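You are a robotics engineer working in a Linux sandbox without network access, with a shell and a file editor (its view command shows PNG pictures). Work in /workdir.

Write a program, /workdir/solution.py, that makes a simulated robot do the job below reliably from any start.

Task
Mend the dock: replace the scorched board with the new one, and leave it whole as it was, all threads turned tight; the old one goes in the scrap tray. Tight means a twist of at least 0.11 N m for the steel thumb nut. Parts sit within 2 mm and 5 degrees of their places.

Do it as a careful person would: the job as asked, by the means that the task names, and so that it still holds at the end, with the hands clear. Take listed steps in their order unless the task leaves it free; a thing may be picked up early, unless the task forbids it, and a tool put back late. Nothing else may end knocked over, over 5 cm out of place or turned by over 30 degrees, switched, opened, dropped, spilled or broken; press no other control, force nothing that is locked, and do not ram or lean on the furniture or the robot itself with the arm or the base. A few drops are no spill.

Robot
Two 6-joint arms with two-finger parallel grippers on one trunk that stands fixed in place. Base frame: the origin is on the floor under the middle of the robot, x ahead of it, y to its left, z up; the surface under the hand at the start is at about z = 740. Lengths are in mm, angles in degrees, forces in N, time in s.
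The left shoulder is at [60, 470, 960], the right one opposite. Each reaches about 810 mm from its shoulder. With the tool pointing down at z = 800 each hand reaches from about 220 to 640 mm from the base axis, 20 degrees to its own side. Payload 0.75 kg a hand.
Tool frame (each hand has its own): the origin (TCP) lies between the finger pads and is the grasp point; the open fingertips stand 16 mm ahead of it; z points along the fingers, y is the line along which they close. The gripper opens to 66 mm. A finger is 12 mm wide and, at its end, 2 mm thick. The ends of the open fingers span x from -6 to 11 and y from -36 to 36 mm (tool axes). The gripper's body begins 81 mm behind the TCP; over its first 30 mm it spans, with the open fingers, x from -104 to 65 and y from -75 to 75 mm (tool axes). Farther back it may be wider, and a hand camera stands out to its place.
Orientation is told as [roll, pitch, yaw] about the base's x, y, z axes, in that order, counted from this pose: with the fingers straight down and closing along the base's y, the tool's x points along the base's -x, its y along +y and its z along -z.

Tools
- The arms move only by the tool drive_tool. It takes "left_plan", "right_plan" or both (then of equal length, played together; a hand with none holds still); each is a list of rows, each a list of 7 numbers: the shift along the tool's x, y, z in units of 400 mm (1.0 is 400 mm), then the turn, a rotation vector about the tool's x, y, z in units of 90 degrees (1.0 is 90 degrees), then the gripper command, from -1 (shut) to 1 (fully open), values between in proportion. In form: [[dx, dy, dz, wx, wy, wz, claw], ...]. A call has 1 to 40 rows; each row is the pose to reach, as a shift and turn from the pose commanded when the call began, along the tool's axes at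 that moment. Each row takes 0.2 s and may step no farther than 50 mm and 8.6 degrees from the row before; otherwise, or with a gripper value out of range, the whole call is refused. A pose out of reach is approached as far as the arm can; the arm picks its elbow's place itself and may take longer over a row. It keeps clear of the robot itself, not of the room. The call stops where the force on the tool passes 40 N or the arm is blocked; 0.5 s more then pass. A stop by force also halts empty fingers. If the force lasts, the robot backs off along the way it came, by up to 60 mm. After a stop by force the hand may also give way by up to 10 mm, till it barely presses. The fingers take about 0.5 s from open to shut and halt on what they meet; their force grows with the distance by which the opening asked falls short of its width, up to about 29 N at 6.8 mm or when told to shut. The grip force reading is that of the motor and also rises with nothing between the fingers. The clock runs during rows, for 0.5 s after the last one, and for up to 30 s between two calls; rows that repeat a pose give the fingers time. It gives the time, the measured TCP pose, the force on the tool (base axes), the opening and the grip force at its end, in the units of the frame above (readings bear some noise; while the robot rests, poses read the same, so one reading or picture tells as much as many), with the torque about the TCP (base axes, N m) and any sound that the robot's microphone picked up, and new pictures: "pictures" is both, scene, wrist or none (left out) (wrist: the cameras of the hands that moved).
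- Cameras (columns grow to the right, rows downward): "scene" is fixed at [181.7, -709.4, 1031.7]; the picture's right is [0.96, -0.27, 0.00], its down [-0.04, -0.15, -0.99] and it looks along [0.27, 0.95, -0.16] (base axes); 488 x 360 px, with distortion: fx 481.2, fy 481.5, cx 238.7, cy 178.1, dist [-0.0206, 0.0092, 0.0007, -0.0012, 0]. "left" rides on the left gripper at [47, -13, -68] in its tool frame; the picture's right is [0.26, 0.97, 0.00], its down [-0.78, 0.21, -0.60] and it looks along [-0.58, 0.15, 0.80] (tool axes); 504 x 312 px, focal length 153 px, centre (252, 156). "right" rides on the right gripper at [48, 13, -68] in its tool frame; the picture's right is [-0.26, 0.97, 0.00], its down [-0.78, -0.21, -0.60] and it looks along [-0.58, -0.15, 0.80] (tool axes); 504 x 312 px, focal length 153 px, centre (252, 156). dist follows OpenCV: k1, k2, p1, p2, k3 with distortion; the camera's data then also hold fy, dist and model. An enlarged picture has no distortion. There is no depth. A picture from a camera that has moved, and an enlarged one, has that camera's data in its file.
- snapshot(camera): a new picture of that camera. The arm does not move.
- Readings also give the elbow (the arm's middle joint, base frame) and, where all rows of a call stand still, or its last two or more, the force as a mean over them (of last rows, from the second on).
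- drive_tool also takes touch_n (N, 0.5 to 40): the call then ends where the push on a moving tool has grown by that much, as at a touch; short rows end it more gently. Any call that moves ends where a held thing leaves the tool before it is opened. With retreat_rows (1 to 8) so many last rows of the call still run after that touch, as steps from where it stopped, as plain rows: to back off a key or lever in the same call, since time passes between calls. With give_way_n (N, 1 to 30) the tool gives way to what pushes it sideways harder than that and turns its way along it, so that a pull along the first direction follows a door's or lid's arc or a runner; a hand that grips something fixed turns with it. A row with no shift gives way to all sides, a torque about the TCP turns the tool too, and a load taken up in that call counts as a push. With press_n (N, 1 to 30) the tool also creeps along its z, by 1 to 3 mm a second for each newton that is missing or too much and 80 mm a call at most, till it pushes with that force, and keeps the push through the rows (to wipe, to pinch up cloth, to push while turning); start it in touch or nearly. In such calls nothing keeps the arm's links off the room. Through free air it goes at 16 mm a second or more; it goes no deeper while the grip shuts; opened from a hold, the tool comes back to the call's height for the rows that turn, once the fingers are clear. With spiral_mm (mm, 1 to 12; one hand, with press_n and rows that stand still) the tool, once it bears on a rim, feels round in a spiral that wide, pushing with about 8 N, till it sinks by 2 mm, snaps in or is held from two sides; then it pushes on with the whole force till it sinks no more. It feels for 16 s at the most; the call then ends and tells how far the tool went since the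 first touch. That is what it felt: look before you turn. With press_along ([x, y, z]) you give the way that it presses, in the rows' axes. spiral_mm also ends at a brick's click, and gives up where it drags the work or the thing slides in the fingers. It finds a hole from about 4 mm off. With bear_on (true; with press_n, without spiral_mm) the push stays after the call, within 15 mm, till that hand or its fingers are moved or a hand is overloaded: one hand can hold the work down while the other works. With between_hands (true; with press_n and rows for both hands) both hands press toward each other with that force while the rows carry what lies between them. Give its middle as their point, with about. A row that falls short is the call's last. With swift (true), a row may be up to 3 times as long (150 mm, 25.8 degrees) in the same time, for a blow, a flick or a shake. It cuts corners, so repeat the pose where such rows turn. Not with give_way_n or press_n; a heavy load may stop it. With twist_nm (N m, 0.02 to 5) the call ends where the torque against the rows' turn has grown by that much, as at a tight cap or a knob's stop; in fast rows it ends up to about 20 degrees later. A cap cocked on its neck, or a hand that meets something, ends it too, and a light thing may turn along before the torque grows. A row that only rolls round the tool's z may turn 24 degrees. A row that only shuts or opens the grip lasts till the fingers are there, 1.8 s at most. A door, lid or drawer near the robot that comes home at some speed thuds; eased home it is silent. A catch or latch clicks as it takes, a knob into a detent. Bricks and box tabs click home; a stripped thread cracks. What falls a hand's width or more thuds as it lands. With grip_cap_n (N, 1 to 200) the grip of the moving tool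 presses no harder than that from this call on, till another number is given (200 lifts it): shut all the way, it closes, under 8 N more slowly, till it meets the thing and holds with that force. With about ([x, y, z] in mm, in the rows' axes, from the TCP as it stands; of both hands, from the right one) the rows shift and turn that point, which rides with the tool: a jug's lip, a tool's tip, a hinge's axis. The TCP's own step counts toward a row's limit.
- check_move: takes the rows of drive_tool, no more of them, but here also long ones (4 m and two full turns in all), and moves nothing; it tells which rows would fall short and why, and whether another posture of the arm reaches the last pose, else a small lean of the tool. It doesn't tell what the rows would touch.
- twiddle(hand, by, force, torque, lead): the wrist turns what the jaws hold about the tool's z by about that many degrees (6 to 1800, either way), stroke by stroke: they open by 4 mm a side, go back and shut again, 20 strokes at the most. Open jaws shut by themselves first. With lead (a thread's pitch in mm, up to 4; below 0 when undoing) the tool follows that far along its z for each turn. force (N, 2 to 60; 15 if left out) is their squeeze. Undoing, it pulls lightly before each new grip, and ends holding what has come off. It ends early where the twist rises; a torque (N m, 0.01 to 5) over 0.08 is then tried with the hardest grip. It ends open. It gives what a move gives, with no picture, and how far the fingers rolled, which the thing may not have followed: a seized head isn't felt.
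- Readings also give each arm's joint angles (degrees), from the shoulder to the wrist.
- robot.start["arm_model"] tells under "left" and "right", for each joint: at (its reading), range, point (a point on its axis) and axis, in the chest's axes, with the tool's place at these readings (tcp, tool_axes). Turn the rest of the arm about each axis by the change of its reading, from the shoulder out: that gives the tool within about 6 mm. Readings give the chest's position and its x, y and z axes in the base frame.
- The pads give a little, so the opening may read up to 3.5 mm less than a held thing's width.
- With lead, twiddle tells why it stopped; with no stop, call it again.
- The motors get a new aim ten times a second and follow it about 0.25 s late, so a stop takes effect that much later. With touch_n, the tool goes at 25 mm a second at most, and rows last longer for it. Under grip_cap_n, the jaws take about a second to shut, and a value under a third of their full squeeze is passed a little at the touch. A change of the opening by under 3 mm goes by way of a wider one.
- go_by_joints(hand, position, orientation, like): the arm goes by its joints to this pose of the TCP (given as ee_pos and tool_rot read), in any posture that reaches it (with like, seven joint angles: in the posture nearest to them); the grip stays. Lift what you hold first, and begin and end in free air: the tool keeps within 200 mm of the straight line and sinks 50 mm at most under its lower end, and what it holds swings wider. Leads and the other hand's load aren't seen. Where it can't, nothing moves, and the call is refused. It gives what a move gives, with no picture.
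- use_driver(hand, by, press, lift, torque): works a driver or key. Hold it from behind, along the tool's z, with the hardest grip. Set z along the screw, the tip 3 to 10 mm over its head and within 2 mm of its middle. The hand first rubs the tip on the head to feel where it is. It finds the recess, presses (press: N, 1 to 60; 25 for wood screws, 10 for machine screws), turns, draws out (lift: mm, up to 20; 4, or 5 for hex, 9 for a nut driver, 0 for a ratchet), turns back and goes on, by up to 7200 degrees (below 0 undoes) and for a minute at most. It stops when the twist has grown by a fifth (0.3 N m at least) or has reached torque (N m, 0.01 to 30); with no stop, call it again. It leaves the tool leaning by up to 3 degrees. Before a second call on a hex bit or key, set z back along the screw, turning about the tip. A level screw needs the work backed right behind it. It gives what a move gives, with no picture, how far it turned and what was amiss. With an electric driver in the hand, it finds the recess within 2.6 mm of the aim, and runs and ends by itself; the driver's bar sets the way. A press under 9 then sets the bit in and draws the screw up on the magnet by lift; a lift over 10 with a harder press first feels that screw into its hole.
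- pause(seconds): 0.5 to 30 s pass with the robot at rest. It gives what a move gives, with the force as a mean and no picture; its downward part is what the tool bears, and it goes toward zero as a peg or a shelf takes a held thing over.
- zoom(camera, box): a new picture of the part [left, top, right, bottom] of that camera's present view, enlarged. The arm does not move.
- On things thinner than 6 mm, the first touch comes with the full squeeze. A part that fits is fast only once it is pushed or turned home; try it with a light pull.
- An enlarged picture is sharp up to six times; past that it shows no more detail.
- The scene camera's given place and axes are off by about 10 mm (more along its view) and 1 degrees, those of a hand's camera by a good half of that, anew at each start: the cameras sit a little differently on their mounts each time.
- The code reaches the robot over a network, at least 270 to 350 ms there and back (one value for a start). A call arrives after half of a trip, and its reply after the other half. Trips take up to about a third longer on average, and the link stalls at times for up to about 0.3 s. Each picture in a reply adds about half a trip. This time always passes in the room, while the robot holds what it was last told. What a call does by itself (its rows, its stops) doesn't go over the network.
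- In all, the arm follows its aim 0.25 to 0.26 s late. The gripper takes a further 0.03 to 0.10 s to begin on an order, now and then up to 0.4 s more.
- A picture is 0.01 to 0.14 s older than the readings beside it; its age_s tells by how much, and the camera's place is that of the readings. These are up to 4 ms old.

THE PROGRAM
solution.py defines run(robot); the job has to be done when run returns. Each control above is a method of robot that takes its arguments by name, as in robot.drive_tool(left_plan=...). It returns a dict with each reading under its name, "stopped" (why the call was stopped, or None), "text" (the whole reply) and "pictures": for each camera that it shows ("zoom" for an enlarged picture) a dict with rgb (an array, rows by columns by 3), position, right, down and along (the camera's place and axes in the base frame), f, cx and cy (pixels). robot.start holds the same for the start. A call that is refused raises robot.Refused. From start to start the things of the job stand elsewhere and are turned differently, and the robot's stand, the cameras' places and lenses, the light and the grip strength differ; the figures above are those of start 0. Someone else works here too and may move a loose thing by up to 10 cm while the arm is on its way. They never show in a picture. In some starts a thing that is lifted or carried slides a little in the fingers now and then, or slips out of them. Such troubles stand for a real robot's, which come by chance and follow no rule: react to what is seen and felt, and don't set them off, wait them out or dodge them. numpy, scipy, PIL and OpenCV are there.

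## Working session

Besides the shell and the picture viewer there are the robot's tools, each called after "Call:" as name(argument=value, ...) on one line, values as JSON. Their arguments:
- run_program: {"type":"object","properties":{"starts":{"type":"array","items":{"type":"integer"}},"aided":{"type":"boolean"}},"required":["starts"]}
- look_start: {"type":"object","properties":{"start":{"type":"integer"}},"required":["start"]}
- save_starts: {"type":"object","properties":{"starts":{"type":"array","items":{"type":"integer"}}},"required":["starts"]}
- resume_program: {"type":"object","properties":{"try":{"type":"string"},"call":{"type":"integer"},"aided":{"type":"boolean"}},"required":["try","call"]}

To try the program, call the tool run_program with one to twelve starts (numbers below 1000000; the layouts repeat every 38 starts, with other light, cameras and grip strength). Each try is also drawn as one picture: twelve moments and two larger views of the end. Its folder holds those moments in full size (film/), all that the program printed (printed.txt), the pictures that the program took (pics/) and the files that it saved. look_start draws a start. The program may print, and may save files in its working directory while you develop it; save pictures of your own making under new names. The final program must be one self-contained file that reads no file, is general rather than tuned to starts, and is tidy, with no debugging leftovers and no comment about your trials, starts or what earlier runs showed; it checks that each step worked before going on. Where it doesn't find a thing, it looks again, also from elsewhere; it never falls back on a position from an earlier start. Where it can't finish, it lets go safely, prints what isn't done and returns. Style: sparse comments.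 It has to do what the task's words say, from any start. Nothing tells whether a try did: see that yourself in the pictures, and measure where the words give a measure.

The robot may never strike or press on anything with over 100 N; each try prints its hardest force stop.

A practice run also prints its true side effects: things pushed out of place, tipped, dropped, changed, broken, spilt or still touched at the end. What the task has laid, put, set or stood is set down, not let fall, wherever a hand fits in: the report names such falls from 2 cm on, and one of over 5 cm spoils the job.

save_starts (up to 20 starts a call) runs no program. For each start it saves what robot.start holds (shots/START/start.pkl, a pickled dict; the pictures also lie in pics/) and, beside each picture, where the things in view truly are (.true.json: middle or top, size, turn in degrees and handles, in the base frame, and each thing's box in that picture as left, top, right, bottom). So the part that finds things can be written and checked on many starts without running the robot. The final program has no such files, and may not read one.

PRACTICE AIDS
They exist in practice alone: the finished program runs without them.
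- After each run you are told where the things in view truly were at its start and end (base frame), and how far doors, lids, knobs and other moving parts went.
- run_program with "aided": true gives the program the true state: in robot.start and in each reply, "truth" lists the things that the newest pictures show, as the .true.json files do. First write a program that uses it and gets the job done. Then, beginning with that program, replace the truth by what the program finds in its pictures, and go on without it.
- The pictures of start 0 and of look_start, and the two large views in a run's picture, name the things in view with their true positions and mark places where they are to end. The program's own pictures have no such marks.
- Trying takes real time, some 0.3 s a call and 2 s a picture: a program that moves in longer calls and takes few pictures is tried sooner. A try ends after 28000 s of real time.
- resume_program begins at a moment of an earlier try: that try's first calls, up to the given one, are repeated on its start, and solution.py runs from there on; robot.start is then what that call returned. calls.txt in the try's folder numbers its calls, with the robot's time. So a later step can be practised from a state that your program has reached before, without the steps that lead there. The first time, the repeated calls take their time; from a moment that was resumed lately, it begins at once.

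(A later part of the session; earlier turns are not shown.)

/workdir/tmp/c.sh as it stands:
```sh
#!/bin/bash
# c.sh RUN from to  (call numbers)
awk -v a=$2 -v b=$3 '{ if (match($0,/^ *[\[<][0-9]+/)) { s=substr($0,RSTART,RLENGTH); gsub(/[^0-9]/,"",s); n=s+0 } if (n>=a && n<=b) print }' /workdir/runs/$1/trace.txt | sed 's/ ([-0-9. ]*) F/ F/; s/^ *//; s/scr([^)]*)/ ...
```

View /workdir/tmp/a.png

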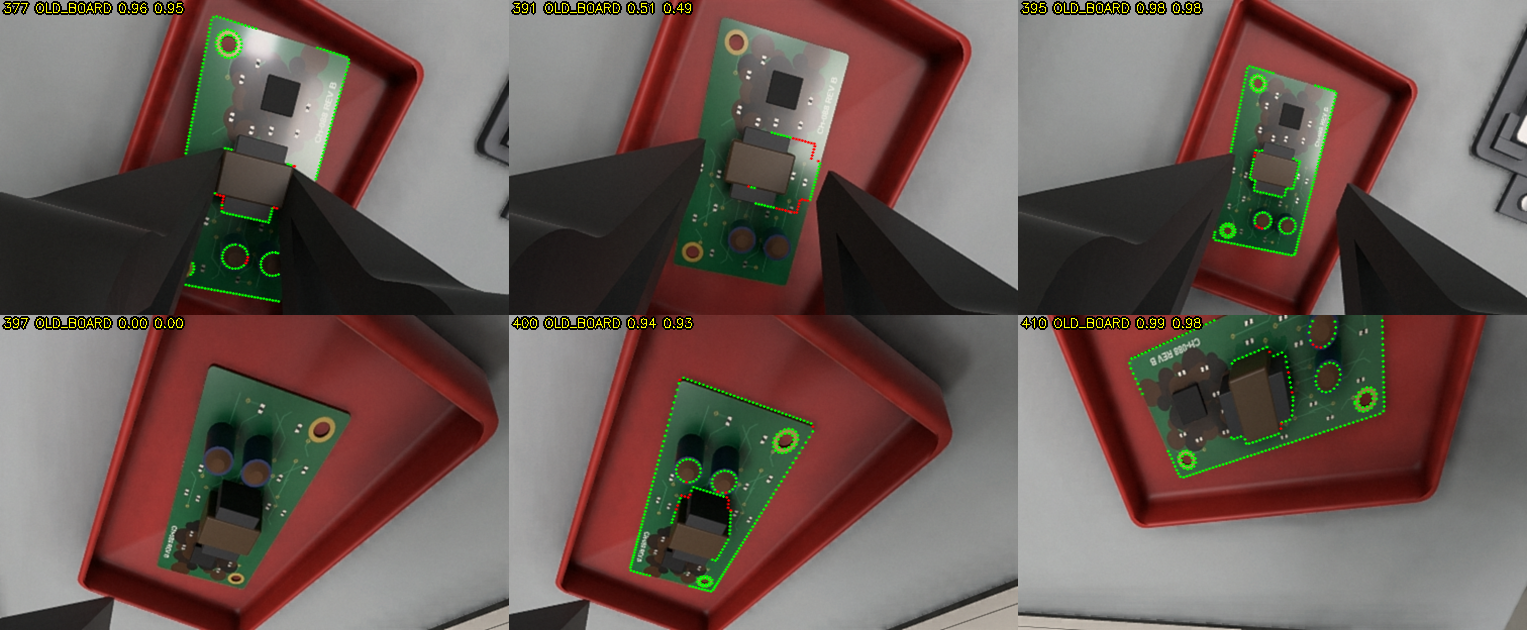

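```bash
cd /workdir; tmp/c.sh 043_start133 698 792 170
```

```text
[698] 1029.8 l (530.9 150.7 811.9) e(0.5 0.0 0.4) F(-1.8 1.2 -1.8) Tz 0.03 q7 5.4 gap 22.1
STATE 698 9 1029.8
TRUE new(530 95 765;-91,0) cov(530 94 768;-90,0) ste(531 150 784;-60,0) ste(403 271 745;-28,0) bas(530 95 766;-91,0) 
STEP tighten the first thumb nut
plan thumb nut left cost 3.8 lean 14 [525.86  46.17 783.8 ] -42 True
[699] 1031.1 l (530.2 151.3 815.2) e(-0.2 0.5 -0.8) F(0.0 -0.2 -3.3) Tz 0.0 q7 5.4 gap 22.1
[700] 1034.7 l (408.6 268.7 815.1) e(1.6 -2.1 -0.9) F(5.1 -2.8 -2.2) Tz 0.01 q7 5.0 gap 26.0
<701> NUT 1.00 1.00 at (404.8 270.8 739.5) -29.5 tilt 0.0 moved (0.3 -1.4 -0.5) (0.0 0.0 0.0)
[702] 1036.3 l (408.5 268.6 815.6) e(1.2 -0.8 -0.4) F(4.5 -2.7 -0.8) Tz -0.02 q7 4.9 gap 26.0
[703] 1039.2 l (409.0 269.4 768.4) e(1.7 -0.0 1.2) F(1.7 0.5 2.5) Tz -0.06 q7 5.1 gap 26.0
<704> NUT 1.00 1.00 at (404.6 271.4 739.7) -29.5 tilt 0.0 moved (-0.1 0.6 -0.3) (0.0 0.0 0.0)
[705] 1041.0 l (408.5 269.6 763.6) e(1.4 -0.3 0.4) F(-0.1 -0.6 2.4) Tz -0.03 q7 4.8 gap 26.0
[706] 1042.3 l (406.7 270.8 759.1) e(-0.5 0.9 -0.1) F(0.2 0.1 4.0) Tz -0.02 q7 4.8 gap 26.0
<707> NUT 1.00 1.00 at (404.7 271.5 739.9) -29.5 tilt 0.0 moved (0.0 0.1 -0.1) (0.0 -0.0 -0.0)
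[708] 1043.8 l (406.3 270.7 758.1) e(-0.9 0.7 -0.1) F(-0.3 -0.1 2.7) Tz -0.02 q7 4.8 gap 26.0
[709] 1045.3 l (406.8 270.7 748.3) e(-0.4 0.7 -0.9) F(-0.7 0.4 1.5) Tz -0.05 q7 4.8 gap 26.0
[710] 1046.5 l (406.1 271.3 743.4) e(-1.1 1.2 -1.8) F(-1.5 0.3 2.1) Tz -0.06 q7 4.8 gap 26.0
[711] 1047.6 l (406.9 270.6 743.8) e(-0.3 0.5 -1.4) F(1.1 -1.4 -0.6) Tz -0.05 q7 4.6 gap 26.0
[712] 1049.1 l (406.9 269.4 744.0) e(-0.3 -0.6 -1.2) F(-0.8 -0.8 0.2) Tz 0.0 q7 3.9 gap 13.8
[713] 1052.1 l (407.0 269.5 810.8) e(-0.2 -0.6 -1.2) F(0.3 1.1 -3.7) Tz -0.01 q7 4.9 gap 13.8
<714> NUT 0.99 0.97 at (404.0 270.4 807.8) -29.7 tilt 0.2 moved (0.3 -0.0 0.3) (0.0 -0.3 -0.0)
plan thumb nut left cost 1.5 lean 14 [525.86  46.17 783.8 ] -42 True
[715] 1056.8 l (525.7 45.4 821.1) e(-2.1 1.1 -2.9) F(-9.3 7.9 0.5) Tz 0.01 q7 5.7 gap 13.8
[716] 1058.3 l (526.7 44.7 813.4) e(-1.2 0.5 -1.6) F(-1.9 2.7 1.0) Tz 0.02 q7 5.7 gap 13.8
<717> NUT 0.99 0.97 at (523.5 46.2 810.0) -42.3 tilt 0.3 moved (0.1 -0.0 -0.1) (0.1 -0.1 -0.0)
<718> FITTED_COVER 0.98 0.95 at (531.1 93.6 751.8) -92.6 tilt 0.5 moved (3.2 -2.5 -0.2) (-0.2 0.4 -0.2)
<719> STUD 0.67 0.53 at (531.2 43.7 752.0) -92.6 tilt 0.0 moved (1.7 -0.2 0.0) (-0.0 0.0 -0.0)
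[720] 1062.0 l (532.3 41.1 799.4) e(-0.8 -0.7 -1.7) F(-9.7 8.7 0.3) Tz 0.01 q7 5.6 gap 13.5
[721] 1063.3 l (532.5 41.2 797.5) e(-0.6 -0.6 0.4) F(-3.2 4.0 1.5) Tz 0.01 q7 5.6 gap 13.5
<722> NUT 0.99 0.97 at (529.4 42.7 793.9) -42.1 tilt 0.1 moved (-0.0 0.0 0.0) (0.0 -0.0 -0.0)
[723] 1065.0 l (533.7 40.3 794.9) e(0.6 -1.5 1.4) F(0.8 -0.7 1.7) Tz 0.02 q7 5.6 gap 13.5
[724] 1066.0 l (532.5 41.0 792.4) e(-0.6 -0.8 -1.2) F(7.3 -6.4 -1.5) Tz 0.01 q7 5.5 gap 13.5
[725] 1067.1 l (532.4 41.2 792.2) e(-0.7 -0.6 -1.4) F(7.5 -7.4 -1.8) Tz -0.01 q7 5.5 gap 13.5
[726] 1068.1 l (532.8 41.7 792.1) e(-0.3 -0.1 -1.5) F(2.8 -2.5 -0.9) Tz -0.04 q7 5.4 gap 13.5
[727] 1069.5 l (534.0 41.9 792.9) e(0.8 0.2 1.8) F(-4.6 4.4 1.2) Tz 0.0 q7 5.4 gap 13.5
[728] 1070.7 l (535.2 41.3 791.6) e(2.0 -0.4 2.6) F(5.5 -5.0 8.9) Tz -0.01 q7 5.3 gap 13.8
<729> NUT 1.00 1.00 at (532.3 42.6 787.8) -42.2 tilt 0.1 moved (0.1 0.0 -0.1) (0.5 0.5 0.0)
rests at [[1.1, -1.0, 4.0]] [0. 0. 0.]
[730] 1072.7 l (533.2 42.2 793.2) e(0.2 0.5 -0.4) F(10.9 -10.4 -2.2) Tz 0.0 q7 5.2 gap 13.5
[731] 1074.0 l (533.0 44.4 787.5) e(-0.0 2.6 -6.2) F(10.1 -8.9 -3.2) Tz 0.05 q7 5.5 gap 13.5
[732] 1075.0 l (532.6 44.2 788.3) e(-0.4 2.4 -5.4) F(-4.0 4.7 -3.8) Tz -0.01 q7 5.5 gap 13.8
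[733] 1076.0 l (532.6 44.3 788.6) e(-0.4 2.5 -5.1) F(-4.1 4.2 -4.1) Tz 0.0 q7 5.5 gap 13.5
[734] 1077.0 l (533.3 44.0 791.3) e(0.3 2.2 -2.4) F(-8.4 6.8 -1.7) Tz 0.04 q7 5.6 gap 13.8
[735] 1078.1 l (534.9 43.6 791.4) e(1.9 1.9 -2.2) F(6.5 -4.6 -0.2) Tz -0.01 q7 5.5 gap 13.5
[736] 1079.1 l (534.8 43.5 791.3) e(1.8 1.8 -2.3) F(5.6 -4.6 -1.0) Tz 0.02 q7 5.5 gap 13.5
[737] 1080.1 l (534.7 43.5 791.3) e(1.7 1.8 -2.3) F(4.0 -2.1 -0.3) Tz 0.01 q7 5.5 gap 13.5
[738] 1081.1 l (534.6 43.4 791.3) e(1.6 1.7 -2.3) F(-0.1 1.3 -1.2) Tz -0.01 q7 5.5 gap 13.5
[739] 1082.2 l (534.1 43.1 791.3) e(1.1 1.3 -2.3) F(3.5 -1.8 -0.3) Tz -0.01 q7 5.6 gap 13.5
[740] 1083.2 l (534.0 43.0 791.3) e(1.0 1.2 -2.3) F(3.7 -1.7 -0.3) Tz 0.01 q7 5.6 gap 13.5
[741] 1084.2 l (534.1 43.0 791.4) e(1.0 1.2 -2.2) F(-0.6 1.3 -1.0) Tz 0.01 q7 5.7 gap 13.5
[742] 1085.3 l (534.1 42.8 791.3) e(1.0 1.0 -2.3) F(5.4 -4.8 0.0) Tz 0.01 q7 5.8 gap 13.5
[743] 1086.7 l (533.9 40.3 792.0) e(0.8 -1.4 0.9) F(-1.6 3.0 0.6) Tz -0.03 q7 5.4 gap 13.5
[744] 1088.0 l (534.0 40.1 791.1) e(1.0 -1.7 2.0) F(-7.6 8.0 4.9) Tz 0.02 q7 5.4 gap 13.5
[745] 1089.2 l (534.0 40.1 791.1) e(1.0 -1.7 4.0) F(-7.6 8.4 5.5) Tz -0.01 q7 5.4 gap 13.5
<746> NUT 0.99 0.97 at (531.1 41.2 787.8) -42.3 tilt 1.9 moved (-0.0 0.0 0.1) (-0.9 -0.9 -0.0)
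rests at [[-0.0, -2.5, 4.0]] [0. 0. 0.]
[747] 1091.3 l (533.1 39.8 792.1) e(-0.0 -1.9 -1.3) F(-9.0 8.8 0.2) Tz 0.0 q7 5.4 gap 13.5
[748] 1092.4 l (533.4 37.5 797.5) e(0.3 -4.2 4.0) F(3.6 -3.4 -1.5) Tz 0.03 q7 5.7 gap 13.5
[749] 1093.4 l (533.1 36.7 797.6) e(-0.0 -4.9 4.1) F(2.3 -1.5 -0.3) Tz 0.0 q7 5.7 gap 13.5
[750] 1094.4 l (533.0 36.7 797.6) e(-0.1 -4.9 4.1) F(5.6 -5.6 0.6) Tz 0.01 q7 5.7 gap 13.5
[751] 1095.4 l (532.2 37.8 795.4) e(-1.0 -3.9 1.9) F(10.1 -10.0 1.1) Tz -0.02 q7 5.7 gap 13.5
[752] 1096.7 l (531.2 38.3 800.6) e(-1.9 -3.4 7.2) F(-7.5 7.9 0.0) Tz 0.0 q7 5.7 gap 13.5
[753] 1097.7 l (531.5 38.1 801.5) e(-1.7 -3.6 8.1) F(1.3 0.3 0.7) Tz -0.01 q7 5.7 gap 13.5
[754] 1098.7 l (531.7 38.5 801.0) e(-1.4 -3.2 7.6) F(5.2 -5.1 0.9) Tz -0.02 q7 5.6 gap 13.5
[755] 1099.7 l (531.8 38.9 800.6) e(-1.4 -2.8 7.2) F(5.9 -4.9 0.8) Tz 0.0 q7 5.6 gap 13.5
[756] 1100.8 l (532.6 40.6 799.8) e(-0.5 -1.1 6.4) F(0.6 -0.1 0.8) Tz 0.01 q7 5.4 gap 13.5
[757] 1101.9 l (532.2 41.8 796.5) e(-0.9 0.1 3.1) F(5.1 -6.1 0.2) Tz 0.02 q7 5.5 gap 13.5
[758] 1103.0 l (532.2 41.9 796.5) e(-0.9 0.2 3.1) F(4.3 -3.0 -1.0) Tz -0.02 q7 5.5 gap 13.5
[759] 1104.0 l (532.2 41.9 796.6) e(-0.9 0.2 3.2) F(3.6 -3.4 -1.8) Tz -0.01 q7 5.5 gap 13.5
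[760] 1105.4 l (532.4 41.6 793.0) e(-0.7 -0.1 2.1) F(-6.7 5.3 -0.5) Tz 0.01 q7 5.8 gap 13.5
[761] 1106.7 l (532.6 41.5 791.5) e(-0.5 -0.1 2.6) F(-8.3 7.6 2.1) Tz -0.01 q7 5.6 gap 13.8
[762] 1107.9 l (533.1 41.5 791.1) e(-0.0 -0.1 4.2) F(2.8 -2.5 7.4) Tz -0.01 q7 5.5 gap 13.8
<763> NUT 0.99 0.97 at (530.6 42.8 787.3) -41.9 tilt 0.9 moved (0.1 -0.1 -0.1) (-0.7 -0.5 0.0)
rests at [[-0.6, -0.8, 3.5]] [0. 0. 0.]
[764] 1110.0 l (532.6 42.2 791.2) e(-1.9 0.4 -2.2) F(-5.0 4.5 0.1) Tz 0.01 q7 5.5 gap 13.8
[765] 1111.1 l (532.4 42.9 791.9) e(-2.1 1.1 -2.9) F(-8.1 6.8 -2.3) Tz 0.02 q7 5.5 gap 13.8
[766] 1112.1 l (533.7 42.4 794.6) e(-0.9 0.7 -0.2) F(-2.2 1.4 -2.2) Tz 0.02 q7 5.5 gap 13.8
[767] 1113.2 l (535.0 41.9 795.3) e(0.4 0.1 0.5) F(7.5 -6.9 0.7) Tz 0.03 q7 5.5 gap 13.8
[768] 1114.8 l (535.9 41.2 795.5) e(1.4 -0.6 4.5) F(0.6 0.4 4.6) Tz -0.01 q7 5.5 gap 13.8
<769> NUT 0.97 0.97 at (533.1 42.6 792.1) -42.0 tilt 3.1 moved (-0.0 -0.1 0.2) (-2.0 -1.9 0.0)
rests at [[2.0, -1.1, 8.3]] [1.53 0.   0.  ]
[770] 1117.0 l (532.7 43.7 792.0) e(1.1 1.9 -1.1) F(-7.8 6.9 1.4) Tz 0.01 q7 5.5 gap 13.8
[771] 1118.0 l (532.4 43.7 792.2) e(0.8 2.0 -0.9) F(-3.6 3.1 -1.5) Tz 0.01 q7 5.5 gap 13.8
[772] 1119.0 l (532.9 43.3 790.9) e(1.3 1.5 -2.2) F(2.7 -3.2 -1.4) Tz 0.0 q7 5.6 gap 13.8
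[773] 1120.2 l (534.2 40.8 799.1) e(2.6 -0.9 6.0) F(2.1 -1.5 0.2) Tz 0.01 q7 5.7 gap 13.8
[774] 1121.2 l (533.5 42.2 794.2) e(1.9 0.5 1.1) F(8.9 -6.1 1.0) Tz -0.02 q7 5.7 gap 13.8
[775] 1122.3 l (531.8 43.2 791.1) e(0.2 1.4 -2.0) F(2.0 -0.4 -3.0) Tz 0.0 q7 5.8 gap 13.8
[776] 1123.3 l (531.5 43.3 791.3) e(-0.1 1.5 -1.8) F(-2.2 3.6 -2.6) Tz 0.01 q7 5.8 gap 13.8
[777] 1124.3 l (531.6 39.5 801.2) e(-0.1 -2.2 8.1) F(-9.2 7.1 -1.7) Tz -0.02 q7 5.8 gap 13.8
[778] 1125.3 l (531.6 39.3 801.1) e(-0.1 -2.4 8.0) F(3.3 -4.0 -1.0) Tz 0.04 q7 5.8 gap 13.8
[779] 1126.3 l (531.5 39.3 800.9) e(-0.2 -2.4 7.8) F(4.1 -3.4 -0.7) Tz -0.01 q7 5.8 gap 13.8
[780] 1127.4 l (530.6 39.8 796.1) e(-1.0 -1.9 3.0) F(6.5 -5.5 -1.5) Tz 0.0 q7 5.7 gap 13.5
[781] 1128.4 l (529.5 40.9 792.4) e(-2.1 -0.8 -0.7) F(9.0 -7.6 -1.8) Tz -0.04 q7 5.7 gap 13.5
[782] 1129.4 l (529.4 41.0 792.4) e(-2.2 -0.7 -0.7) F(-1.8 2.0 -2.7) Tz 0.0 q7 5.6 gap 13.5
[783] 1130.8 l (530.4 41.7 794.1) e(-1.2 -0.1 3.5) F(-9.5 8.2 -2.1) Tz 0.03 q7 5.6 gap 13.8
<784> NUT 1.00 1.00 at (527.5 42.8 791.3) -42.2 tilt 2.4 moved (0.2 -0.2 0.0) (-1.8 -1.6 -0.0)
rests at [[-3.7, -0.8, 7.5]] [-1.53  0.    0.  ]
Trying again: a pose is out of reach.
TRUE new(529 92 769;-91,4) cov(528 91 773;-91,4) ste(529 147 786;-60,4) ste(527 43 796;-44,4) bas(529 91 771;-91,4) 
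STATE 784 9 1130.8
TRUE new(529 92 769;-91,4) cov(528 91 773;-91,4) ste(529 147 786;-60,4) ste(527 43 796;-44,4) bas(529 91 771;-91,4) 
[785] 1132.7 l (530.5 41.7 794.2) e(-1.1 -0.1 3.6) F(-8.0 7.7 -1.1) Tz -0.01 q7 5.6 gap 13.8
plan thumb nut left cost 2.1 lean 7 [406. 272. 740.] -30 True
[786] 1134.8 l (530.9 41.0 815.7) e(-0.8 -0.7 4.1) F(2.2 -1.8 -2.0) Tz -0.02 q7 5.6 gap 13.3
[787] 1139.4 l (414.1 261.3 820.1) e(5.9 -9.3 8.9) F(4.6 -4.8 4.5) Tz -0.06 q7 4.8 gap 9.6
bare 49 0
[789] 1141.0 l (413.4 262.4 819.6) e(5.1 -8.3 8.4) F(3.6 -3.6 5.2) Tz -0.06 q7 4.8 gap 9.4
[790] 1142.8 l (417.9 260.1 817.0) e(9.7 -10.5 47.8) F(-0.4 0.4 -0.3) Tz -0.01 q7 4.7 gap 8.8 stops so far: 1, the hardest at 40 N stopped in row 5: the force on the tool
Trying again: the left arm fell short (stopped in row 5: the force on the tool passed its limit at 40 N (the readings are from after the stop); the commanded pose is now 
TRUE new(460 237 805;153,118) cov(459 237 805;152,116) ste(468 233 749;104,116) ste(423 257 841;-166,116) bas(460 237 806;152,116) 
STATE 790 9 1142.8
TRUE new(460 237 805;153,118) cov(459 237 805;152,116) ste(468 233 749;104,116) ste(423 257 841;-166,116) bas(460 237 806;152,116) 
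[791] 1144.0 l (417.8 260.0 817.1) e(-0.1 -0.1 0.1) F(-0.1 0.4 0.6) Tz 0.02 q7 5.0 gap 8.8 stops so far: 1, the hardest at 40 N
[792] 1145.5 l (417.5 259.6 817.0) e(-0.4 -0.5 0.0) F(1.9 -1.3 0.7) Tz -0.04 q7 4.8 gap 26.0 stops so far: 1, the hardest at 40 N
```

```bash
cd /workdir; grep -l "spiral\|press_n" dev/*.py; grep -n "spiral\|press_n" dev/*.py | cut -c1-200; grep -l spiral runs/*/calls.txt; tmp/c.sh 043_start150 488 540 150
```

```text
dev/e17.py
dev/e17.py:27:                arm.call('drive_tool',**{f'{arm.name}_plan':[[0,0,0,0,0,0,-1]]*4},press_n=6,spiral_mm=5,press_along=[float(v) for v in -arm.T[2,:3]])
[488] 755.2 l (327.8 269.8 743.9) e(0.1 -0.2 0.4) F(0.5 -1.1 1.9) Tz 0.0 q7 6.8 gap 26.0
[489] 756.6 l (327.7 269.9 743.4) e(0.0 -0.1 -0.1) F(1.0 -1.6 1.3) Tz -0.03 q7 6.8 gap 13.8
[490] 759.8 l (328.1 269.9 811.5) e(0.5 -0.0 0.1) F(0.6 0.5 -5.0) Tz -0.03 q7 6.6 gap 13.8
<491> NUT 0.93 0.91 at (326.3 270.8 808.3) -35.8 tilt 0.1 moved (-0.2 0.4 -0.2) (-0.0 0.1 0.0)
plan thumb nut left cost 0.4 lean 0 [326.73 153.75 783.8 ] -49 True
[492] 762.4 l (326.7 150.9 823.9) e(-1.5 -0.9 0.0) F(-2.9 3.5 0.2) Tz 0.01 q7 7.3 gap 13.8
[493] 763.9 l (327.8 150.3 816.4) e(-0.4 -1.4 1.5) F(-0.1 0.8 1.6) Tz 0.02 q7 7.4 gap 13.8
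<494> NUT 0.97 0.95 at (326.3 151.3 812.7) -49.0 tilt 0.1 moved (-0.0 0.0 0.0) (0.0 0.2 0.0)
<495> FITTED_COVER 0.86 0.90 at (327.5 99.1 752.5) -89.8 tilt 0.0 moved (0.8 0.3 0.5) (0.0 0.0 0.2)
<496> STUD 0.75 0.67 at (326.8 154.7 752.0) -89.8 tilt 0.0 moved (-0.6 0.7 -0.0) (0.0 -0.0 -0.0)
[497] 768.0 l (327.4 151.7 800.9) e(-0.9 -1.0 0.0) F(0.6 -0.1 2.3) Tz 0.04 q7 7.4 gap 13.8
[498] 769.2 l (327.9 152.6 797.1) e(-0.4 -0.1 0.2) F(-0.3 -1.2 2.1) Tz 0.02 q7 7.4 gap 13.8
<499> NUT 0.98 0.95 at (326.4 153.9 793.6) -49.0 tilt 0.1 moved (-0.0 0.0 0.1) (-0.1 -0.1 -0.0)
[500] 771.2 l (327.1 153.5 792.7) e(-1.2 0.8 -0.6) F(-1.0 0.6 1.7) Tz 0.05 q7 7.4 gap 13.8
[501] 772.3 l (327.6 153.9 792.2) e(-0.7 1.2 -1.1) F(-0.5 1.5 0.2) Tz -0.03 q7 7.1 gap 13.8
[502] 773.4 l (329.0 153.5 792.1) e(0.7 0.7 -1.2) F(2.0 -1.7 -0.5) Tz 0.02 q7 7.7 gap 13.8
[503] 774.4 l (329.0 153.4 792.1) e(0.7 0.6 -1.2) F(1.2 -0.7 0.1) Tz 0.0 q7 7.8 gap 13.8
[504] 775.5 l (328.6 152.9 792.1) e(0.3 0.2 -1.2) F(0.6 -0.1 -1.4) Tz -0.01 q7 7.4 gap 13.8
[505] 777.0 l (328.7 153.0 790.9) e(0.4 0.3 0.1) F(-1.3 2.3 4.8) Tz 0.01 q7 7.5 gap 13.8
[506] 778.3 l (328.7 152.8 790.8) e(0.4 0.1 2.0) F(-3.1 1.6 6.4) Tz 0.01 q7 7.5 gap 13.8
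<507> NUT 0.99 0.97 at (327.1 154.0 787.5) -48.8 tilt 0.1 moved (-0.1 0.0 0.1) (0.0 0.0 0.0)
rests at [[0.3, -0.7, 3.7]] [0. 0. 0.]
[508] 780.3 l (328.9 152.0 792.2) e(0.5 -0.7 -1.0) F(2.7 -2.1 -3.2) Tz -0.04 q7 7.4 gap 13.8
[509] 781.4 l (329.3 152.3 792.5) e(0.9 -0.4 -0.7) F(1.4 -1.6 -0.7) Tz 0.02 q7 7.6 gap 13.8
[510] 782.5 l (329.2 152.3 792.6) e(0.9 -0.4 -0.6) F(1.7 -1.8 -0.8) Tz 0.04 q7 7.6 gap 13.8
[511] 783.6 l (328.0 152.6 792.7) e(-0.4 -0.1 -0.5) F(-0.2 0.5 -1.9) Tz 0.01 q7 7.8 gap 13.8
[512] 785.1 l (328.1 152.9 790.9) e(-0.3 0.2 0.2) F(-0.3 0.9 3.1) Tz 0.0 q7 7.8 gap 13.8
[513] 786.4 l (328.1 152.8 790.9) e(-0.3 0.1 2.2) F(-1.5 2.0 6.4) Tz 0.04 q7 7.8 gap 13.8
<514> NUT 0.99 0.97 at (326.6 154.2 787.7) -48.7 tilt 0.4 moved (-0.0 0.0 0.1) (0.1 0.1 0.0)
rests at [[-0.2, -0.6, 3.9]] [0. 0. 0.]
[515] 788.4 l (328.2 151.8 792.5) e(-0.2 -0.9 -0.7) F(3.3 -2.7 -2.5) Tz 0.0 q7 7.6 gap 13.8
[516] 789.5 l (328.0 152.7 792.9) e(-0.4 0.0 -0.3) F(-0.1 0.4 -1.2) Tz 0.02 q7 7.7 gap 13.8
[517] 791.0 l (327.9 152.9 791.1) e(-0.5 0.2 0.4) F(-1.0 0.1 1.1) Tz 0.04 q7 7.8 gap 13.8
[518] 792.3 l (327.9 153.0 790.9) e(-0.5 0.3 2.2) F(-1.5 2.1 7.3) Tz 0.06 q7 7.8 gap 13.8
<519> NUT 0.99 0.97 at (326.7 154.2 787.8) -48.7 tilt 0.4 moved (-0.0 0.0 0.0) (0.0 0.0 0.0)
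rests at [[-0.1, -0.5, 4.0]] [0. 0. 0.]
[520] 794.4 l (327.1 153.8 790.9) e(-2.8 1.1 -2.2) F(0.3 0.5 -3.6) Tz 0.01 q7 7.5 gap 13.8
[521] 795.5 l (328.3 153.1 793.9) e(-1.7 0.4 -0.6) F(2.5 -2.1 -2.9) Tz 0.03 q7 7.3 gap 13.8
[522] 796.5 l (329.3 152.9 794.1) e(-0.6 0.2 -0.4) F(-1.5 1.2 -0.6) Tz 0.01 q7 7.4 gap 13.8
[523] 797.6 l (329.4 152.8 794.2) e(-0.5 0.1 -0.3) F(-1.7 2.6 -1.5) Tz 0.0 q7 7.4 gap 13.8
[524] 798.7 l (329.6 152.7 794.4) e(-0.3 0.0 -0.1) F(-1.1 1.8 -2.0) Tz 0.01 q7 7.4 gap 13.8
[525] 800.4 l (330.5 151.6 791.0) e(0.5 -1.1 0.4) F(-0.9 1.3 2.4) Tz 0.02 q7 7.4 gap 13.8
[526] 801.7 l (330.5 151.5 791.0) e(0.5 -1.2 2.4) F(-1.4 1.5 6.3) Tz 0.03 q7 7.4 gap 13.8
<527> NUT 0.99 0.97 at (329.0 152.7 787.8) -48.9 tilt 0.2 moved (-0.0 0.0 0.0) (0.1 0.0 0.0)
rests at [[2.2, -2.1, 4.0]] [1.53 0.   0.  ]
[528] 803.7 l (329.3 152.5 793.4) e(2.4 -0.2 0.3) F(3.5 -4.4 -1.8) Tz 0.0 q7 7.3 gap 13.8
[529] 804.8 l (327.4 153.2 792.9) e(0.5 0.6 -0.2) F(-0.5 0.4 -1.6) Tz -0.02 q7 7.6 gap 13.8
[530] 805.9 l (327.0 153.2 793.0) e(0.1 0.6 -0.1) F(-0.6 1.2 0.4) Tz 0.04 q7 7.6 gap 13.8
[531] 807.0 l (327.0 153.2 793.1) e(0.1 0.6 -0.0) F(-0.4 0.2 -1.7) Tz -0.05 q7 7.6 gap 13.8
[532] 808.0 l (326.2 152.1 793.2) e(-0.7 -0.5 0.1) F(-0.4 1.1 -1.1) Tz 0.01 q7 7.7 gap 13.8
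[533] 809.1 l (326.1 152.2 793.3) e(-0.8 -0.4 0.2) F(-1.7 2.0 -0.5) Tz -0.01 q7 7.7 gap 13.8
[534] 810.2 l (326.2 152.1 793.5) e(-0.7 -0.5 0.4) F(-0.9 1.9 -1.3) Tz 0.01 q7 7.7 gap 13.8
[535] 811.3 l (326.3 151.9 793.6) e(-0.6 -0.7 0.5) F(-1.7 1.3 -0.2) Tz -0.02 q7 7.7 gap 13.8
[536] 812.4 l (326.7 152.4 793.7) e(-0.2 -0.2 0.6) F(-0.6 1.0 0.3) Tz 0.02 q7 7.7 gap 13.8
[537] 813.9 l (327.8 151.5 791.1) e(0.9 -1.2 0.5) F(-0.7 0.4 1.3) Tz 0.04 q7 7.7 gap 13.8
[538] 815.2 l (328.0 151.3 790.9) e(1.1 -1.3 2.3) F(-0.6 0.1 6.7) Tz 0.02 q7 7.7 gap 13.8
<539> NUT 0.98 0.95 at (326.2 152.5 787.7) -48.9 tilt 0.4 moved (-0.0 -0.0 0.0) (-0.0 -0.0 0.0)
rests at [[-0.6, -2.3, 3.9]] [-1.53  0.    0.  ]
[540] 817.2 l (329.9 154.9 791.0) e(0.7 0.9 -2.1) F(0.7 -0.9 -3.9) Tz -0.03 q7 7.0 gap 13.8
```

```bash
cd /workdir; tmp/c.sh 043_start129 720 777 160
```

```text
[720] 1092.6 r (312.4 -334.9 811.6) e(0.1 0.4 0.1) F(-0.5 -0.2 -2.8) Tz -0.06 q7 0.3 gap 13.6
<721> NUT 0.99 0.98 at (310.6 -335.6 808.6) 28.1 tilt 0.0 moved (-0.2 -0.2 0.2) (-0.1 -0.0 -0.0)
plan thumb nut right cost 0.7 lean 2 [419.32 -45.59 783.8 ] 50 True
[722] 1097.4 r (418.1 -44.8 822.9) e(-2.5 -0.9 -0.5) F(-4.9 -4.9 -0.1) Tz 0.01 q7 0.7 gap 13.6
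[723] 1098.9 r (419.1 -43.7 816.1) e(-1.5 0.2 1.7) F(0.7 1.5 2.3) Tz -0.03 q7 0.7 gap 13.6
<724> NUT 0.98 0.95 at (417.7 -44.9 812.9) 50.0 tilt 0.5 moved (0.0 -0.0 0.0) (0.1 -0.2 0.0)
<725> FITTED_COVER 0.89 0.85 at (428.5 0.5 754.4) -94.6 tilt 0.1 moved (5.1 -3.7 2.4) (0.1 0.0 0.1)
<726> STUD 0.50 0.40 at (422.3 -48.5 752.0) -94.6 tilt 0.0 moved (-2.2 1.0 -0.0) (0.0 0.0 -0.0)
[727] 1102.7 r (424.7 -49.1 800.2) e(-1.1 -1.2 -0.3) F(-0.6 -0.7 1.9) Tz 0.03 q7 0.6 gap 13.6
[728] 1104.0 r (425.1 -48.8 796.4) e(-0.7 -0.9 -0.1) F(-0.6 -0.3 3.2) Tz 0.04 q7 0.6 gap 13.6
[729] 1105.0 r (425.4 -48.9 794.0) e(-0.5 -1.1 -2.5) F(1.6 1.5 -0.8) Tz 0.04 q7 0.7 gap 13.6
[730] 1106.0 r (425.4 -48.9 794.2) e(-0.5 -1.1 -2.3) F(0.4 -0.3 -0.6) Tz 0.02 q7 0.7 gap 13.6
[731] 1107.1 r (425.9 -48.1 793.9) e(0.1 -0.3 -2.6) F(2.9 5.3 -0.3) Tz -0.03 q7 0.7 gap 13.6
<732> NUT 1.00 1.00 at (424.6 -49.6 790.7) 49.1 tilt 0.5 moved (-0.1 -0.1 0.2) (-0.1 0.1 -0.0)
[733] 1109.0 r (425.5 -48.7 790.6) e(-0.4 -1.0 -2.2) F(-2.2 -3.1 0.9) Tz 0.0 q7 0.8 gap 13.6
[734] 1110.0 r (425.4 -48.9 792.0) e(-0.5 -1.1 -2.1) F(-3.4 -4.2 -1.0) Tz 0.01 q7 0.7 gap 13.6
[735] 1111.0 r (425.6 -48.3 792.2) e(-0.3 -0.6 -1.9) F(1.8 1.5 -0.7) Tz 0.0 q7 0.7 gap 13.6
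[736] 1112.1 r (425.7 -48.0 792.3) e(-0.3 -0.2 -1.8) F(-0.9 -1.8 -0.4) Tz 0.0 q7 0.7 gap 13.6
[737] 1113.7 r (427.1 -46.7 789.7) e(1.2 1.0 -0.6) F(1.3 0.2 1.7) Tz -0.05 q7 0.7 gap 13.6
[738] 1115.0 r (427.1 -47.0 788.3) e(1.2 0.7 0.0) F(1.1 1.3 2.1) Tz -0.02 q7 0.7 gap 13.6
[739] 1116.2 r (427.1 -47.2 787.9) e(1.2 0.6 1.6) F(-0.6 -1.4 5.7) Tz -0.05 q7 0.7 gap 13.6
<740> NUT 0.99 0.98 at (425.3 -48.7 785.1) 49.1 tilt 1.0 moved (-0.0 -0.0 0.1) (-0.1 0.0 -0.0)
rests at [[0.8, 0.8, 1.3]] [0. 0. 0.]
[741] 1117.9 r (426.2 -48.8 788.1) e(0.2 -1.1 0.0) F(-2.9 -3.1 -0.1) Tz -0.02 q7 0.7 gap 13.6
[742] 1119.3 r (426.5 -48.5 788.3) e(0.6 -0.7 0.2) F(-0.3 -0.6 0.0) Tz -0.03 q7 0.7 gap 21.6
[743] 1120.6 r (426.6 -48.4 792.1) e(0.7 -0.7 -3.2) F(0.6 0.3 -2.8) Tz 0.01 q7 0.7 gap 21.6
[744] 1121.6 r (426.3 -48.7 796.1) e(0.4 -1.0 -2.5) F(0.9 1.0 -2.3) Tz 0.02 q7 0.7 gap 21.6
[745] 1122.8 r (426.8 -46.8 792.8) e(1.7 0.8 -1.7) F(-4.8 -6.1 0.9) Tz -0.01 q7 -21.5 gap 21.6
[746] 1124.3 r (427.9 -46.4 790.1) e(2.8 1.2 2.6) F(0.2 0.2 1.9) Tz -0.04 q7 -22.0 gap 21.6
[747] 1125.3 r (427.3 -47.2 786.1) e(2.2 0.4 1.6) F(2.0 1.0 1.7) Tz -0.06 q7 -22.0 gap 21.6
[748] 1126.4 r (426.6 -47.6 785.9) e(1.5 -0.0 1.4) F(0.7 0.5 -0.3) Tz 0.03 q7 -22.0 gap 21.6
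[749] 1128.1 r (426.2 -47.8 786.1) e(1.1 -0.3 1.6) F(-1.9 -1.7 -0.2) Tz 0.01 q7 -22.0 gap 10.2
[750] 1132.2 r (426.5 -47.6 787.1) e(0.2 0.9 2.6) F(2.9 3.2 -0.7) Tz 0.01 q7 22.9 gap 0.0
stroke -45 lean 0
TRUE new(430 -4 765;-91,0) cov(430 -5 768;-91,0) ste(431 50 784;-130,0) ste(383 -137 745;-100,0) bas(430 -5 766;-91,0) 
Trying again: the fingers slid off a thumb nut.
TRUE new(430 -4 765;-91,0) cov(430 -5 768;-91,0) ste(431 50 784;-130,0) ste(383 -137 745;-100,0) bas(430 -5 766;-91,0) 
STATE 751 9 1132.2
TRUE new(430 -4 765;-91,0) cov(430 -5 768;-91,0) ste(431 50 784;-130,0) ste(383 -137 745;-100,0) bas(430 -5 766;-91,0) 
[752] 1134.1 r (426.5 -47.8 787.0) e(0.2 0.8 2.5) F(1.0 -0.2 -0.1) Tz -0.02 q7 23.1 gap 25.9
[753] 1136.2 r (425.2 -48.9 814.7) e(-1.1 -0.3 -1.3) F(1.0 1.9 -3.0) Tz 0.01 q7 23.1 gap 25.9
[754] 1137.6 r (403.3 -9.9 835.1) e(-2.5 -1.9 -0.9) F(-5.3 -6.8 -0.8) Tz -0.02 q7 4.5 gap 22.1
<755> FITTED_COVER 1.00 0.99 at (427.8 2.8 749.3) -94.9 tilt 0.2 moved (-0.7 2.4 -2.7) (-0.1 -0.2 -0.3)
[756] 1139.8 r (424.2 -47.7 827.4) e(-0.2 -2.3 1.0) F(6.9 7.9 -1.1) Tz 0.01 q7 0.2 gap 22.1
[757] 1141.2 r (424.0 -49.6 814.3) e(-0.4 -4.2 -0.1) F(-1.2 -1.6 2.1) Tz 0.02 q7 0.4 gap 22.1
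<758> FITTED_COVER 0.88 0.71 at (429.8 2.9 753.7) -95.2 tilt 0.2 moved (2.4 0.0 1.7) (-0.2 0.1 -0.2)
[759] 1143.3 r (427.0 -46.0 809.0) e(0.3 -0.9 -1.5) F(-5.6 -6.3 0.2) Tz 0.01 q7 0.4 gap 22.1
[760] 1144.5 r (427.4 -45.5 808.0) e(0.7 -0.4 1.5) F(-1.9 -0.4 1.5) Tz 0.0 q7 0.4 gap 22.1
<761> NUT 0.13 0.03 at (428.0 -43.1 783.8) -95.2 tilt 0.0 moved (2.6 3.5 0.0) (-0.0 0.0 -0.0)
<762> NUT 0.22 0.14 at (420.8 -39.7 783.8) -95.2 tilt 0.0 moved (-4.6 6.9 -0.0) (-0.0 0.0 0.0)
[763] 1147.3 r (427.6 -45.2 819.0) e(0.9 -0.1 3.0) F(4.1 6.1 -2.8) Tz 0.01 q7 0.4 gap 22.1
<765> NUT 0.36 0.32 at (426.0 -85.8 741.8) -0.0 tilt 0.0 moved (3.4 -1.4 1.8) (-0.0 -0.0 -0.0)
<766> NUT 0.49 0.36 at (456.1 -67.6 739.9) -0.0 tilt 0.0 moved (-0.1 0.7 -0.1) (-0.0 0.0 -0.0)
<767> NUT 0.17 0.13 at (425.0 -46.5 778.7) 0.0 tilt 0.0 moved (0.4 0.8 -0.3) (0.0 0.0 0.0)
<768> NUT 0.48 0.41 at (434.7 -25.7 778.3) -0.0 tilt 0.0 moved (-2.6 0.5 -0.7) (0.0 0.0 -0.0)
[769] 1152.2 r (387.1 -44.5 909.3) e(0.3 0.4 1.4) F(5.3 6.8 -0.4) Tz -0.01 q7 4.4 gap 22.1
<771> NUT 1.00 1.00 at (373.2 -124.9 739.9) 0.0 tilt 0.0 moved (0.3 0.1 -0.1) (0.0 0.0 0.0)
Trying again: the thumb nut was not where it had been.
TRUE new(430 -4 765;-91,0) cov(430 -5 768;-91,0) ste(431 50 784;-130,0) ste(383 -137 745;-100,0) bas(430 -5 766;-91,0) 
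STATE 771 9 1152.2
TRUE new(430 -4 765;-91,0) cov(430 -5 768;-91,0) ste(431 50 784;-130,0) ste(383 -137 745;-100,0) bas(430 -5 766;-91,0) 
plan thumb nut right cost 1.2 lean 2 [425.38 -46.57 783.8 ] 49 True
[772] 1155.3 r (373.5 -123.3 818.2) e(-1.1 0.0 2.2) F(3.2 4.6 -2.5) Tz -0.04 q7 0.8 gap 25.9
<773> NUT 0.46 0.36 at (375.9 -129.0 740.0) 0.0 tilt 0.0 moved (2.8 -4.1 0.0) (-0.0 -0.0 0.0)
<774> NUT 0.16 0.06 at (381.4 -133.0 740.3) -0.0 tilt 0.0 moved (8.2 -8.1 0.3) (0.0 -0.0 -0.0)
<776> NUT 0.92 0.89 at (380.7 -128.1 740.9) 0.0 tilt 0.0 moved (-0.2 0.3 0.9) (0.0 -0.0 0.0)
Trying again: the thumb nut was not where it had been.
TRUE new(430 -4 765;-91,0) cov(430 -5 768;-91,0) ste(431 50 784;-130,0) ste(383 -137 745;-100,0) bas(430 -5 766;-91,0) 
STATE 776 9 1155.3
TRUE new(430 -4 765;-91,0) cov(430 -5 768;-91,0) ste(431 50 784;-130,0) ste(383 -137 745;-100,0) bas(430 -5 766;-91,0) 
plan thumb nut right cost 1.2 lean 2 [425.38 -46.57 783.8 ] 49 True
[777] 1158.8 r (380.2 -128.1 817.5) e(-2.0 -1.6 1.5) F(-3.4 -4.1 0.6) Tz -0.03 q7 0.8 gap 25.9
```

```bash
cd /workdir; cat dev/e17.py | sed -n 1,48p; ls -la runs/*/log.pkl | awk '{print $5,$9}' | tail -40; grep -h "rests at \[\[[^]]*\]\] " runs/*/trace.txt | sed 's/\(\.[0-9]\)[0-9]*/\1/g' | awk '{$1=$1};1' | tr '\n' ' ' | sed 's/rests at//g'
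```

```text
from job import *  #DEV
import inspect
def trials(job, part, n):
    self=job; arm, entry, holes = self.arm, part.hold.entry, part.hold.holes
    self.recall(self.base)
    seat = facing(part, arm, self.base.T @ part.seat)
    if part is self.new:
        self.visit(self.base, seat @ inv(arm.held))
        seat = facing(part, arm, self.base.T @ part.seat)
    rng=np.random.default_rng(1)
    for k in range(n):
        self.travel(shifted(seat @ inv(arm.held), (entry + 32) * Z))
        arm.move(shifted(seat @ inv(arm.held), (entry + (23 if part.round else 14)) * Z), 4)
        self.check_hold()
        if part is self.new:
            self.sight(self.base, np.array([5,5,3,.2,.2,.2])); seat=self.base.T@part.seat
        else: seat=self.aim(part)
        if 1: a=rng.uniform(0,6.28); off=np.array([np.cos(a),np.sin(a),0])*rng.uniform(2.3,3.3); yaw=rng.uniform(-.7,.7)
        hand = shifted(seat@flat(0,0,0,yaw), off) @ inv(arm.held)
        arm.descend([shifted(hand, (entry + height) * Z) for height in (9, 4)])
        arm.settle(1.0)
        arm.lower(hand, np.arange(entry - 1, -9, -2.0))
        def where(): return apply(arm.T @ arm.held, holes) - apply(seat, holes)
        say('TRIAL',k,off,yaw,'rests',where().round(1).tolist())
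        if where()[:,2].max()>0.5*entry:
            if 0:
                arm.call('drive_tool',**{f'{arm.name}_plan':[[0,0,0,0,0,0,-1]]*4},press_n=6,spiral_mm=5,press_along=[float(v) for v in -arm.T[2,:3]])
                arm.start_afresh()
            else:
                top=where()[:,2].mean()
                for half in range(9):
                    t=(half+np.arange(1,7)/6)*np.pi
                    arm.follow([(shifted(hand,(r*np.cos(x),r*np.sin(x),top-6)),9) for x,r in zip(t,0.7+t/2/np.pi*1.0)])
                    if where()[:,2].mean()<top-1.8: break
            say('RESULT','built-in' if k%2==0 else 'own',where().round(1).tolist())
        self.check_hold(); tr()
        arm.ease(arm.error())
        arm.move(shifted(arm.goal, (entry + 8) * Z), 3)
        self.check_hold(); tr()

def run(robot):
    job, done = restore(robot, Job)
    try:
        part={5:job.new,7:job.nuts[1],6:job.cover}[done]
        move=job.plan(part,job.base); job.use(move.arm); job.take(part,move.grasp)
        trials(job,part,12)
    finally:
        dump()
620810 runs/017_start3/log.pkl
11141153 runs/018_start3/log.pkl
15301056 runs/019_start3/log.pkl
6324579 runs/020_start3/log.pkl
3878079 runs/021_start3/log.pkl
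623820 runs/022_start3/log.pkl
147017 runs/023_start3/log.pkl
6929889 runs/024_start0/log.pkl
2862789 runs/024_start19/log.pkl
6974841 runs/024_start22/log.pkl
6635606 runs/024_start9/log.pkl
13379070 runs/025_start0/log.pkl
9616309 runs/025_start9/log.pkl
16695608 runs/026_start0/log.pkl
15306054 runs/026_start9/log.pkl
18095184 runs/027_start0/log.pkl
2390357 runs/028_start0/log.pkl
12000123 runs/029_start0/log.pkl
15209376 runs/030_start0/log.pkl
11230087 runs/031_start19/log.pkl
13917854 runs/031_start9/log.pkl
209543 runs/032_start9/log.pkl
11394710 runs/035_start19/log.pkl
19005808 runs/035_start9/log.pkl
827768 runs/036_start9/log.pkl
387295 runs/037_start9/log.pkl
10822852 runs/038_start19/log.pkl
9900842 runs/038_start9/log.pkl
19473858 runs/039_start19/log.pkl
15238291 runs/039_start9/log.pkl
17671455 runs/040_start15/log.pkl
18914624 runs/040_start19/log.pkl
39940115 runs/040_start35/log.pkl
34669618 runs/040_start9/log.pkl
41617763 runs/043_start119/log.pkl
37984771 runs/043_start129/log.pkl
36329728 runs/043_start133/log.pkl
64461827 runs/043_start140/log.pkl
22408919 runs/043_start148/log.pkl
38844305 runs/043_start150/log.pkl
 [[-0.2, 0.2, -0.4]] [0. 0. 0.]  [[1.6, 1.1, -1.0]] [0. 0. 0.]  [[0.9, -0.5, -0.6]] [0. 0. 0.]  [[1.3, -0.7, 0.2]] [0. 0. 0.]  [[0.7, 0.4, 0.1]] [0. 0. 0.]  [[0.3, 0.7, -0.5]] [0. 0. 0.]  [[0.6, -0.1, 0.1]] [0. 0. 0.]  [[1.3, -0.0, 4.2]] [0. 0. 0.]  [[0.8, 0.6, 4.1]] [0. 0. 0.]  [[0.7, 0.1, 4.0]] [0. 0. 0.]  [[3.7, 0.2, 4.0]] [1.5 0. 0. ]  [[-0.7, 0.5, -0.5]] [-1.5 0. 0. ]  [[1.6, -0.7, -0.5]] [0. 0. 0.]  [[0.8, 0.8, 1.3]] [0. 0. 0.]  [[1.0, 0.3, -2.9]] [0. 0. 0.]  [[0.5, -0.3, -0.1]] [0. 0. 0.]  [[1.1, -1.0, 4.0]] [0. 0. 0.]  [[-0.0, -2.5, 4.0]] [0. 0. 0.]  [[-0.6, -0.8, 3.5]] [0. 0. 0.]  [[2.0, -1.1, 8.3]] [1.5 0. 0. ]  [[-3.7, -0.8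, 7.5]] [-1.5 0. 0. ]  [[0.3, -0.7, 3.7]] [0. 0. 0.]  [[-0.2, -0.6, 3.9]] [0. 0. 0.]  [[-0.1, -0.5, 4.0]] [0. 0. 0.]  [[2.2, -2.1, 4.0]] [1.5 0. 0. ]  [[-0.6, -2.3, 3.9]] [-1.5 0. 0. ]  [[1.5, -1.9, 3.8]] [0.7 1.3 0. ]  [[-1.0, -1.3, 3.9]] [-0.7 -1.3 0. ]  [[-0.4, 1.2, 3.8]] [-0.7 1.3 0. ]  [[1.9, -4.3, 3.2]] [ 0.7 -1.3 0. ]  [[-0.3, -1.1, 3.5]] [0. 0. 0.]  [[-0.6, -1.0, 3.6]] [0. 0. 0.]  [[0.5, -0.1, -2.4]] [0. 0. 0.]  [[-0.2, 0.3, 0.8]] [0. 0. 0.] 
```

```bash
cd /workdir; for r in runs/*; do if grep -qs TRIAL $r/trace.txt $r/printed.txt; then echo == $r; cat $r/trace.txt $r/printed.txt 2>/dev/null | grep "TRIAL\|RESULT" | cut -c1-130 | head -26; fi; done
```

```text
== runs/028_start0
TRIAL 0 [-3.24 -0.24  0.  ] -0.49817654219251273 rests [[-3.3, -1.2, 7.1], [-3.9, -1.2, 7.2]]
RESULT built-in [[-7.8, -1.2, 3.9], [-1.3, -0.8, 2.0]]
== runs/029_start0
TRIAL 0 [-3.24 -0.24  0.  ] -0.49817654219251273 rests [[-2.9, -1.5, 6.8], [-3.7, -1.5, 6.8]]
RESULT built-in [[-1.2, -0.6, 1.2], [-1.6, -0.6, 1.1]]
TRIAL 1 [ 2.47 -0.84  0.  ] -0.10734297143839411 rests [[3.3, -0.5, 7.8], [3.2, -0.5, 7.4]]
RESULT own [[1.9, 0.7, 0.9], [1.7, 0.7, 0.7]]
TRIAL 2 [ 1.26 -2.4   0.  ] 0.06943116274228334 rests [[1.9, -0.3, 8.4], [1.8, -0.3, 7.5]]
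RESULT built-in [[0.5, 0.0, 1.1], [0.5, 0.0, 0.5]]
TRIAL 3 [3.01 0.53 0.  ] 0.053400638506989506 rests [[4.1, 2.0, 8.3], [4.2, 2.0, 7.3]]
RESULT own [[0.8, 0.2, 0.2], [0.8, 0.2, 0.6]]
TRIAL 4 [-1.48  2.71  0.  ] -0.275527238991697 rests [[0.1, 4.3, 8.2], [-0.0, 4.3, 7.5]]
RESULT built-in [[-4.2, 5.9, 7.8], [-4.5, 5.9, 6.7]]
TRIAL 5 [-2.33  0.7   0.  ] -0.13564181897401906 rests [[-0.4, 0.7, 0.4], [-0.7, 0.7, -0.2]]
TRIAL 6 [0.74 2.45 0.  ] 0.3505105416820735 rests [[-0.2, 3.0, 7.3], [0.2, 3.0, 7.1]]
RESULT built-in [[-3.5, 4.5, 7.3], [-3.1, 4.5, 6.8]]
TRIAL 7 [-0.53  2.73  0.  ] 0.673032079721734 rests [[-0.3, 5.0, 7.4], [0.8, 5.1, 6.7]]
RESULT own [[-4.3, 5.4, 7.5], [-3.3, 5.5, 6.7]]
TRIAL 8 [ 2.94 -0.73  0.  ] 0.057717597766407946 rests [[3.8, 0.7, 7.6], [4.1, 0.7, 7.1]]
RESULT built-in [[0.6, 1.2, 5.2], [0.8, 1.2, 4.6]]
TRIAL 9 [-0.41  2.43  0.  ] 0.6578955785025855 rests [[-0.6, 3.9, 7.6], [0.2, 4.0, 7.1]]
RESULT own [[-1.8, 4.3, 7.4], [-1.6, 4.3, 6.7]]
TRIAL 10 [-2.4  -0.24  0.  ] 0.17288565775250053 rests [[-1.9, -0.3, 6.7], [-1.5, -0.3, 6.7]]
RESULT built-in [[-0.9, -0.6, -0.3], [-1.0, -0.6, -0.3]]
TRIAL 11 [ 0.48 -2.87  0.  ] 0.5842167867072636 rests [[0.4, -1.6, 7.3], [1.3, -1.5, 6.9]]
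RESULT own [[-0.3, -0.4, 1.0], [0.2, -0.4, 0.7]]
== runs/030_start0
TRIAL 0 0
TRIAL 1 -3
TRIAL 2 3
TRIAL 3 0
TRIAL 4 -4
TRIAL 5 4
TRIAL 6 0
TRIAL 7 0
```

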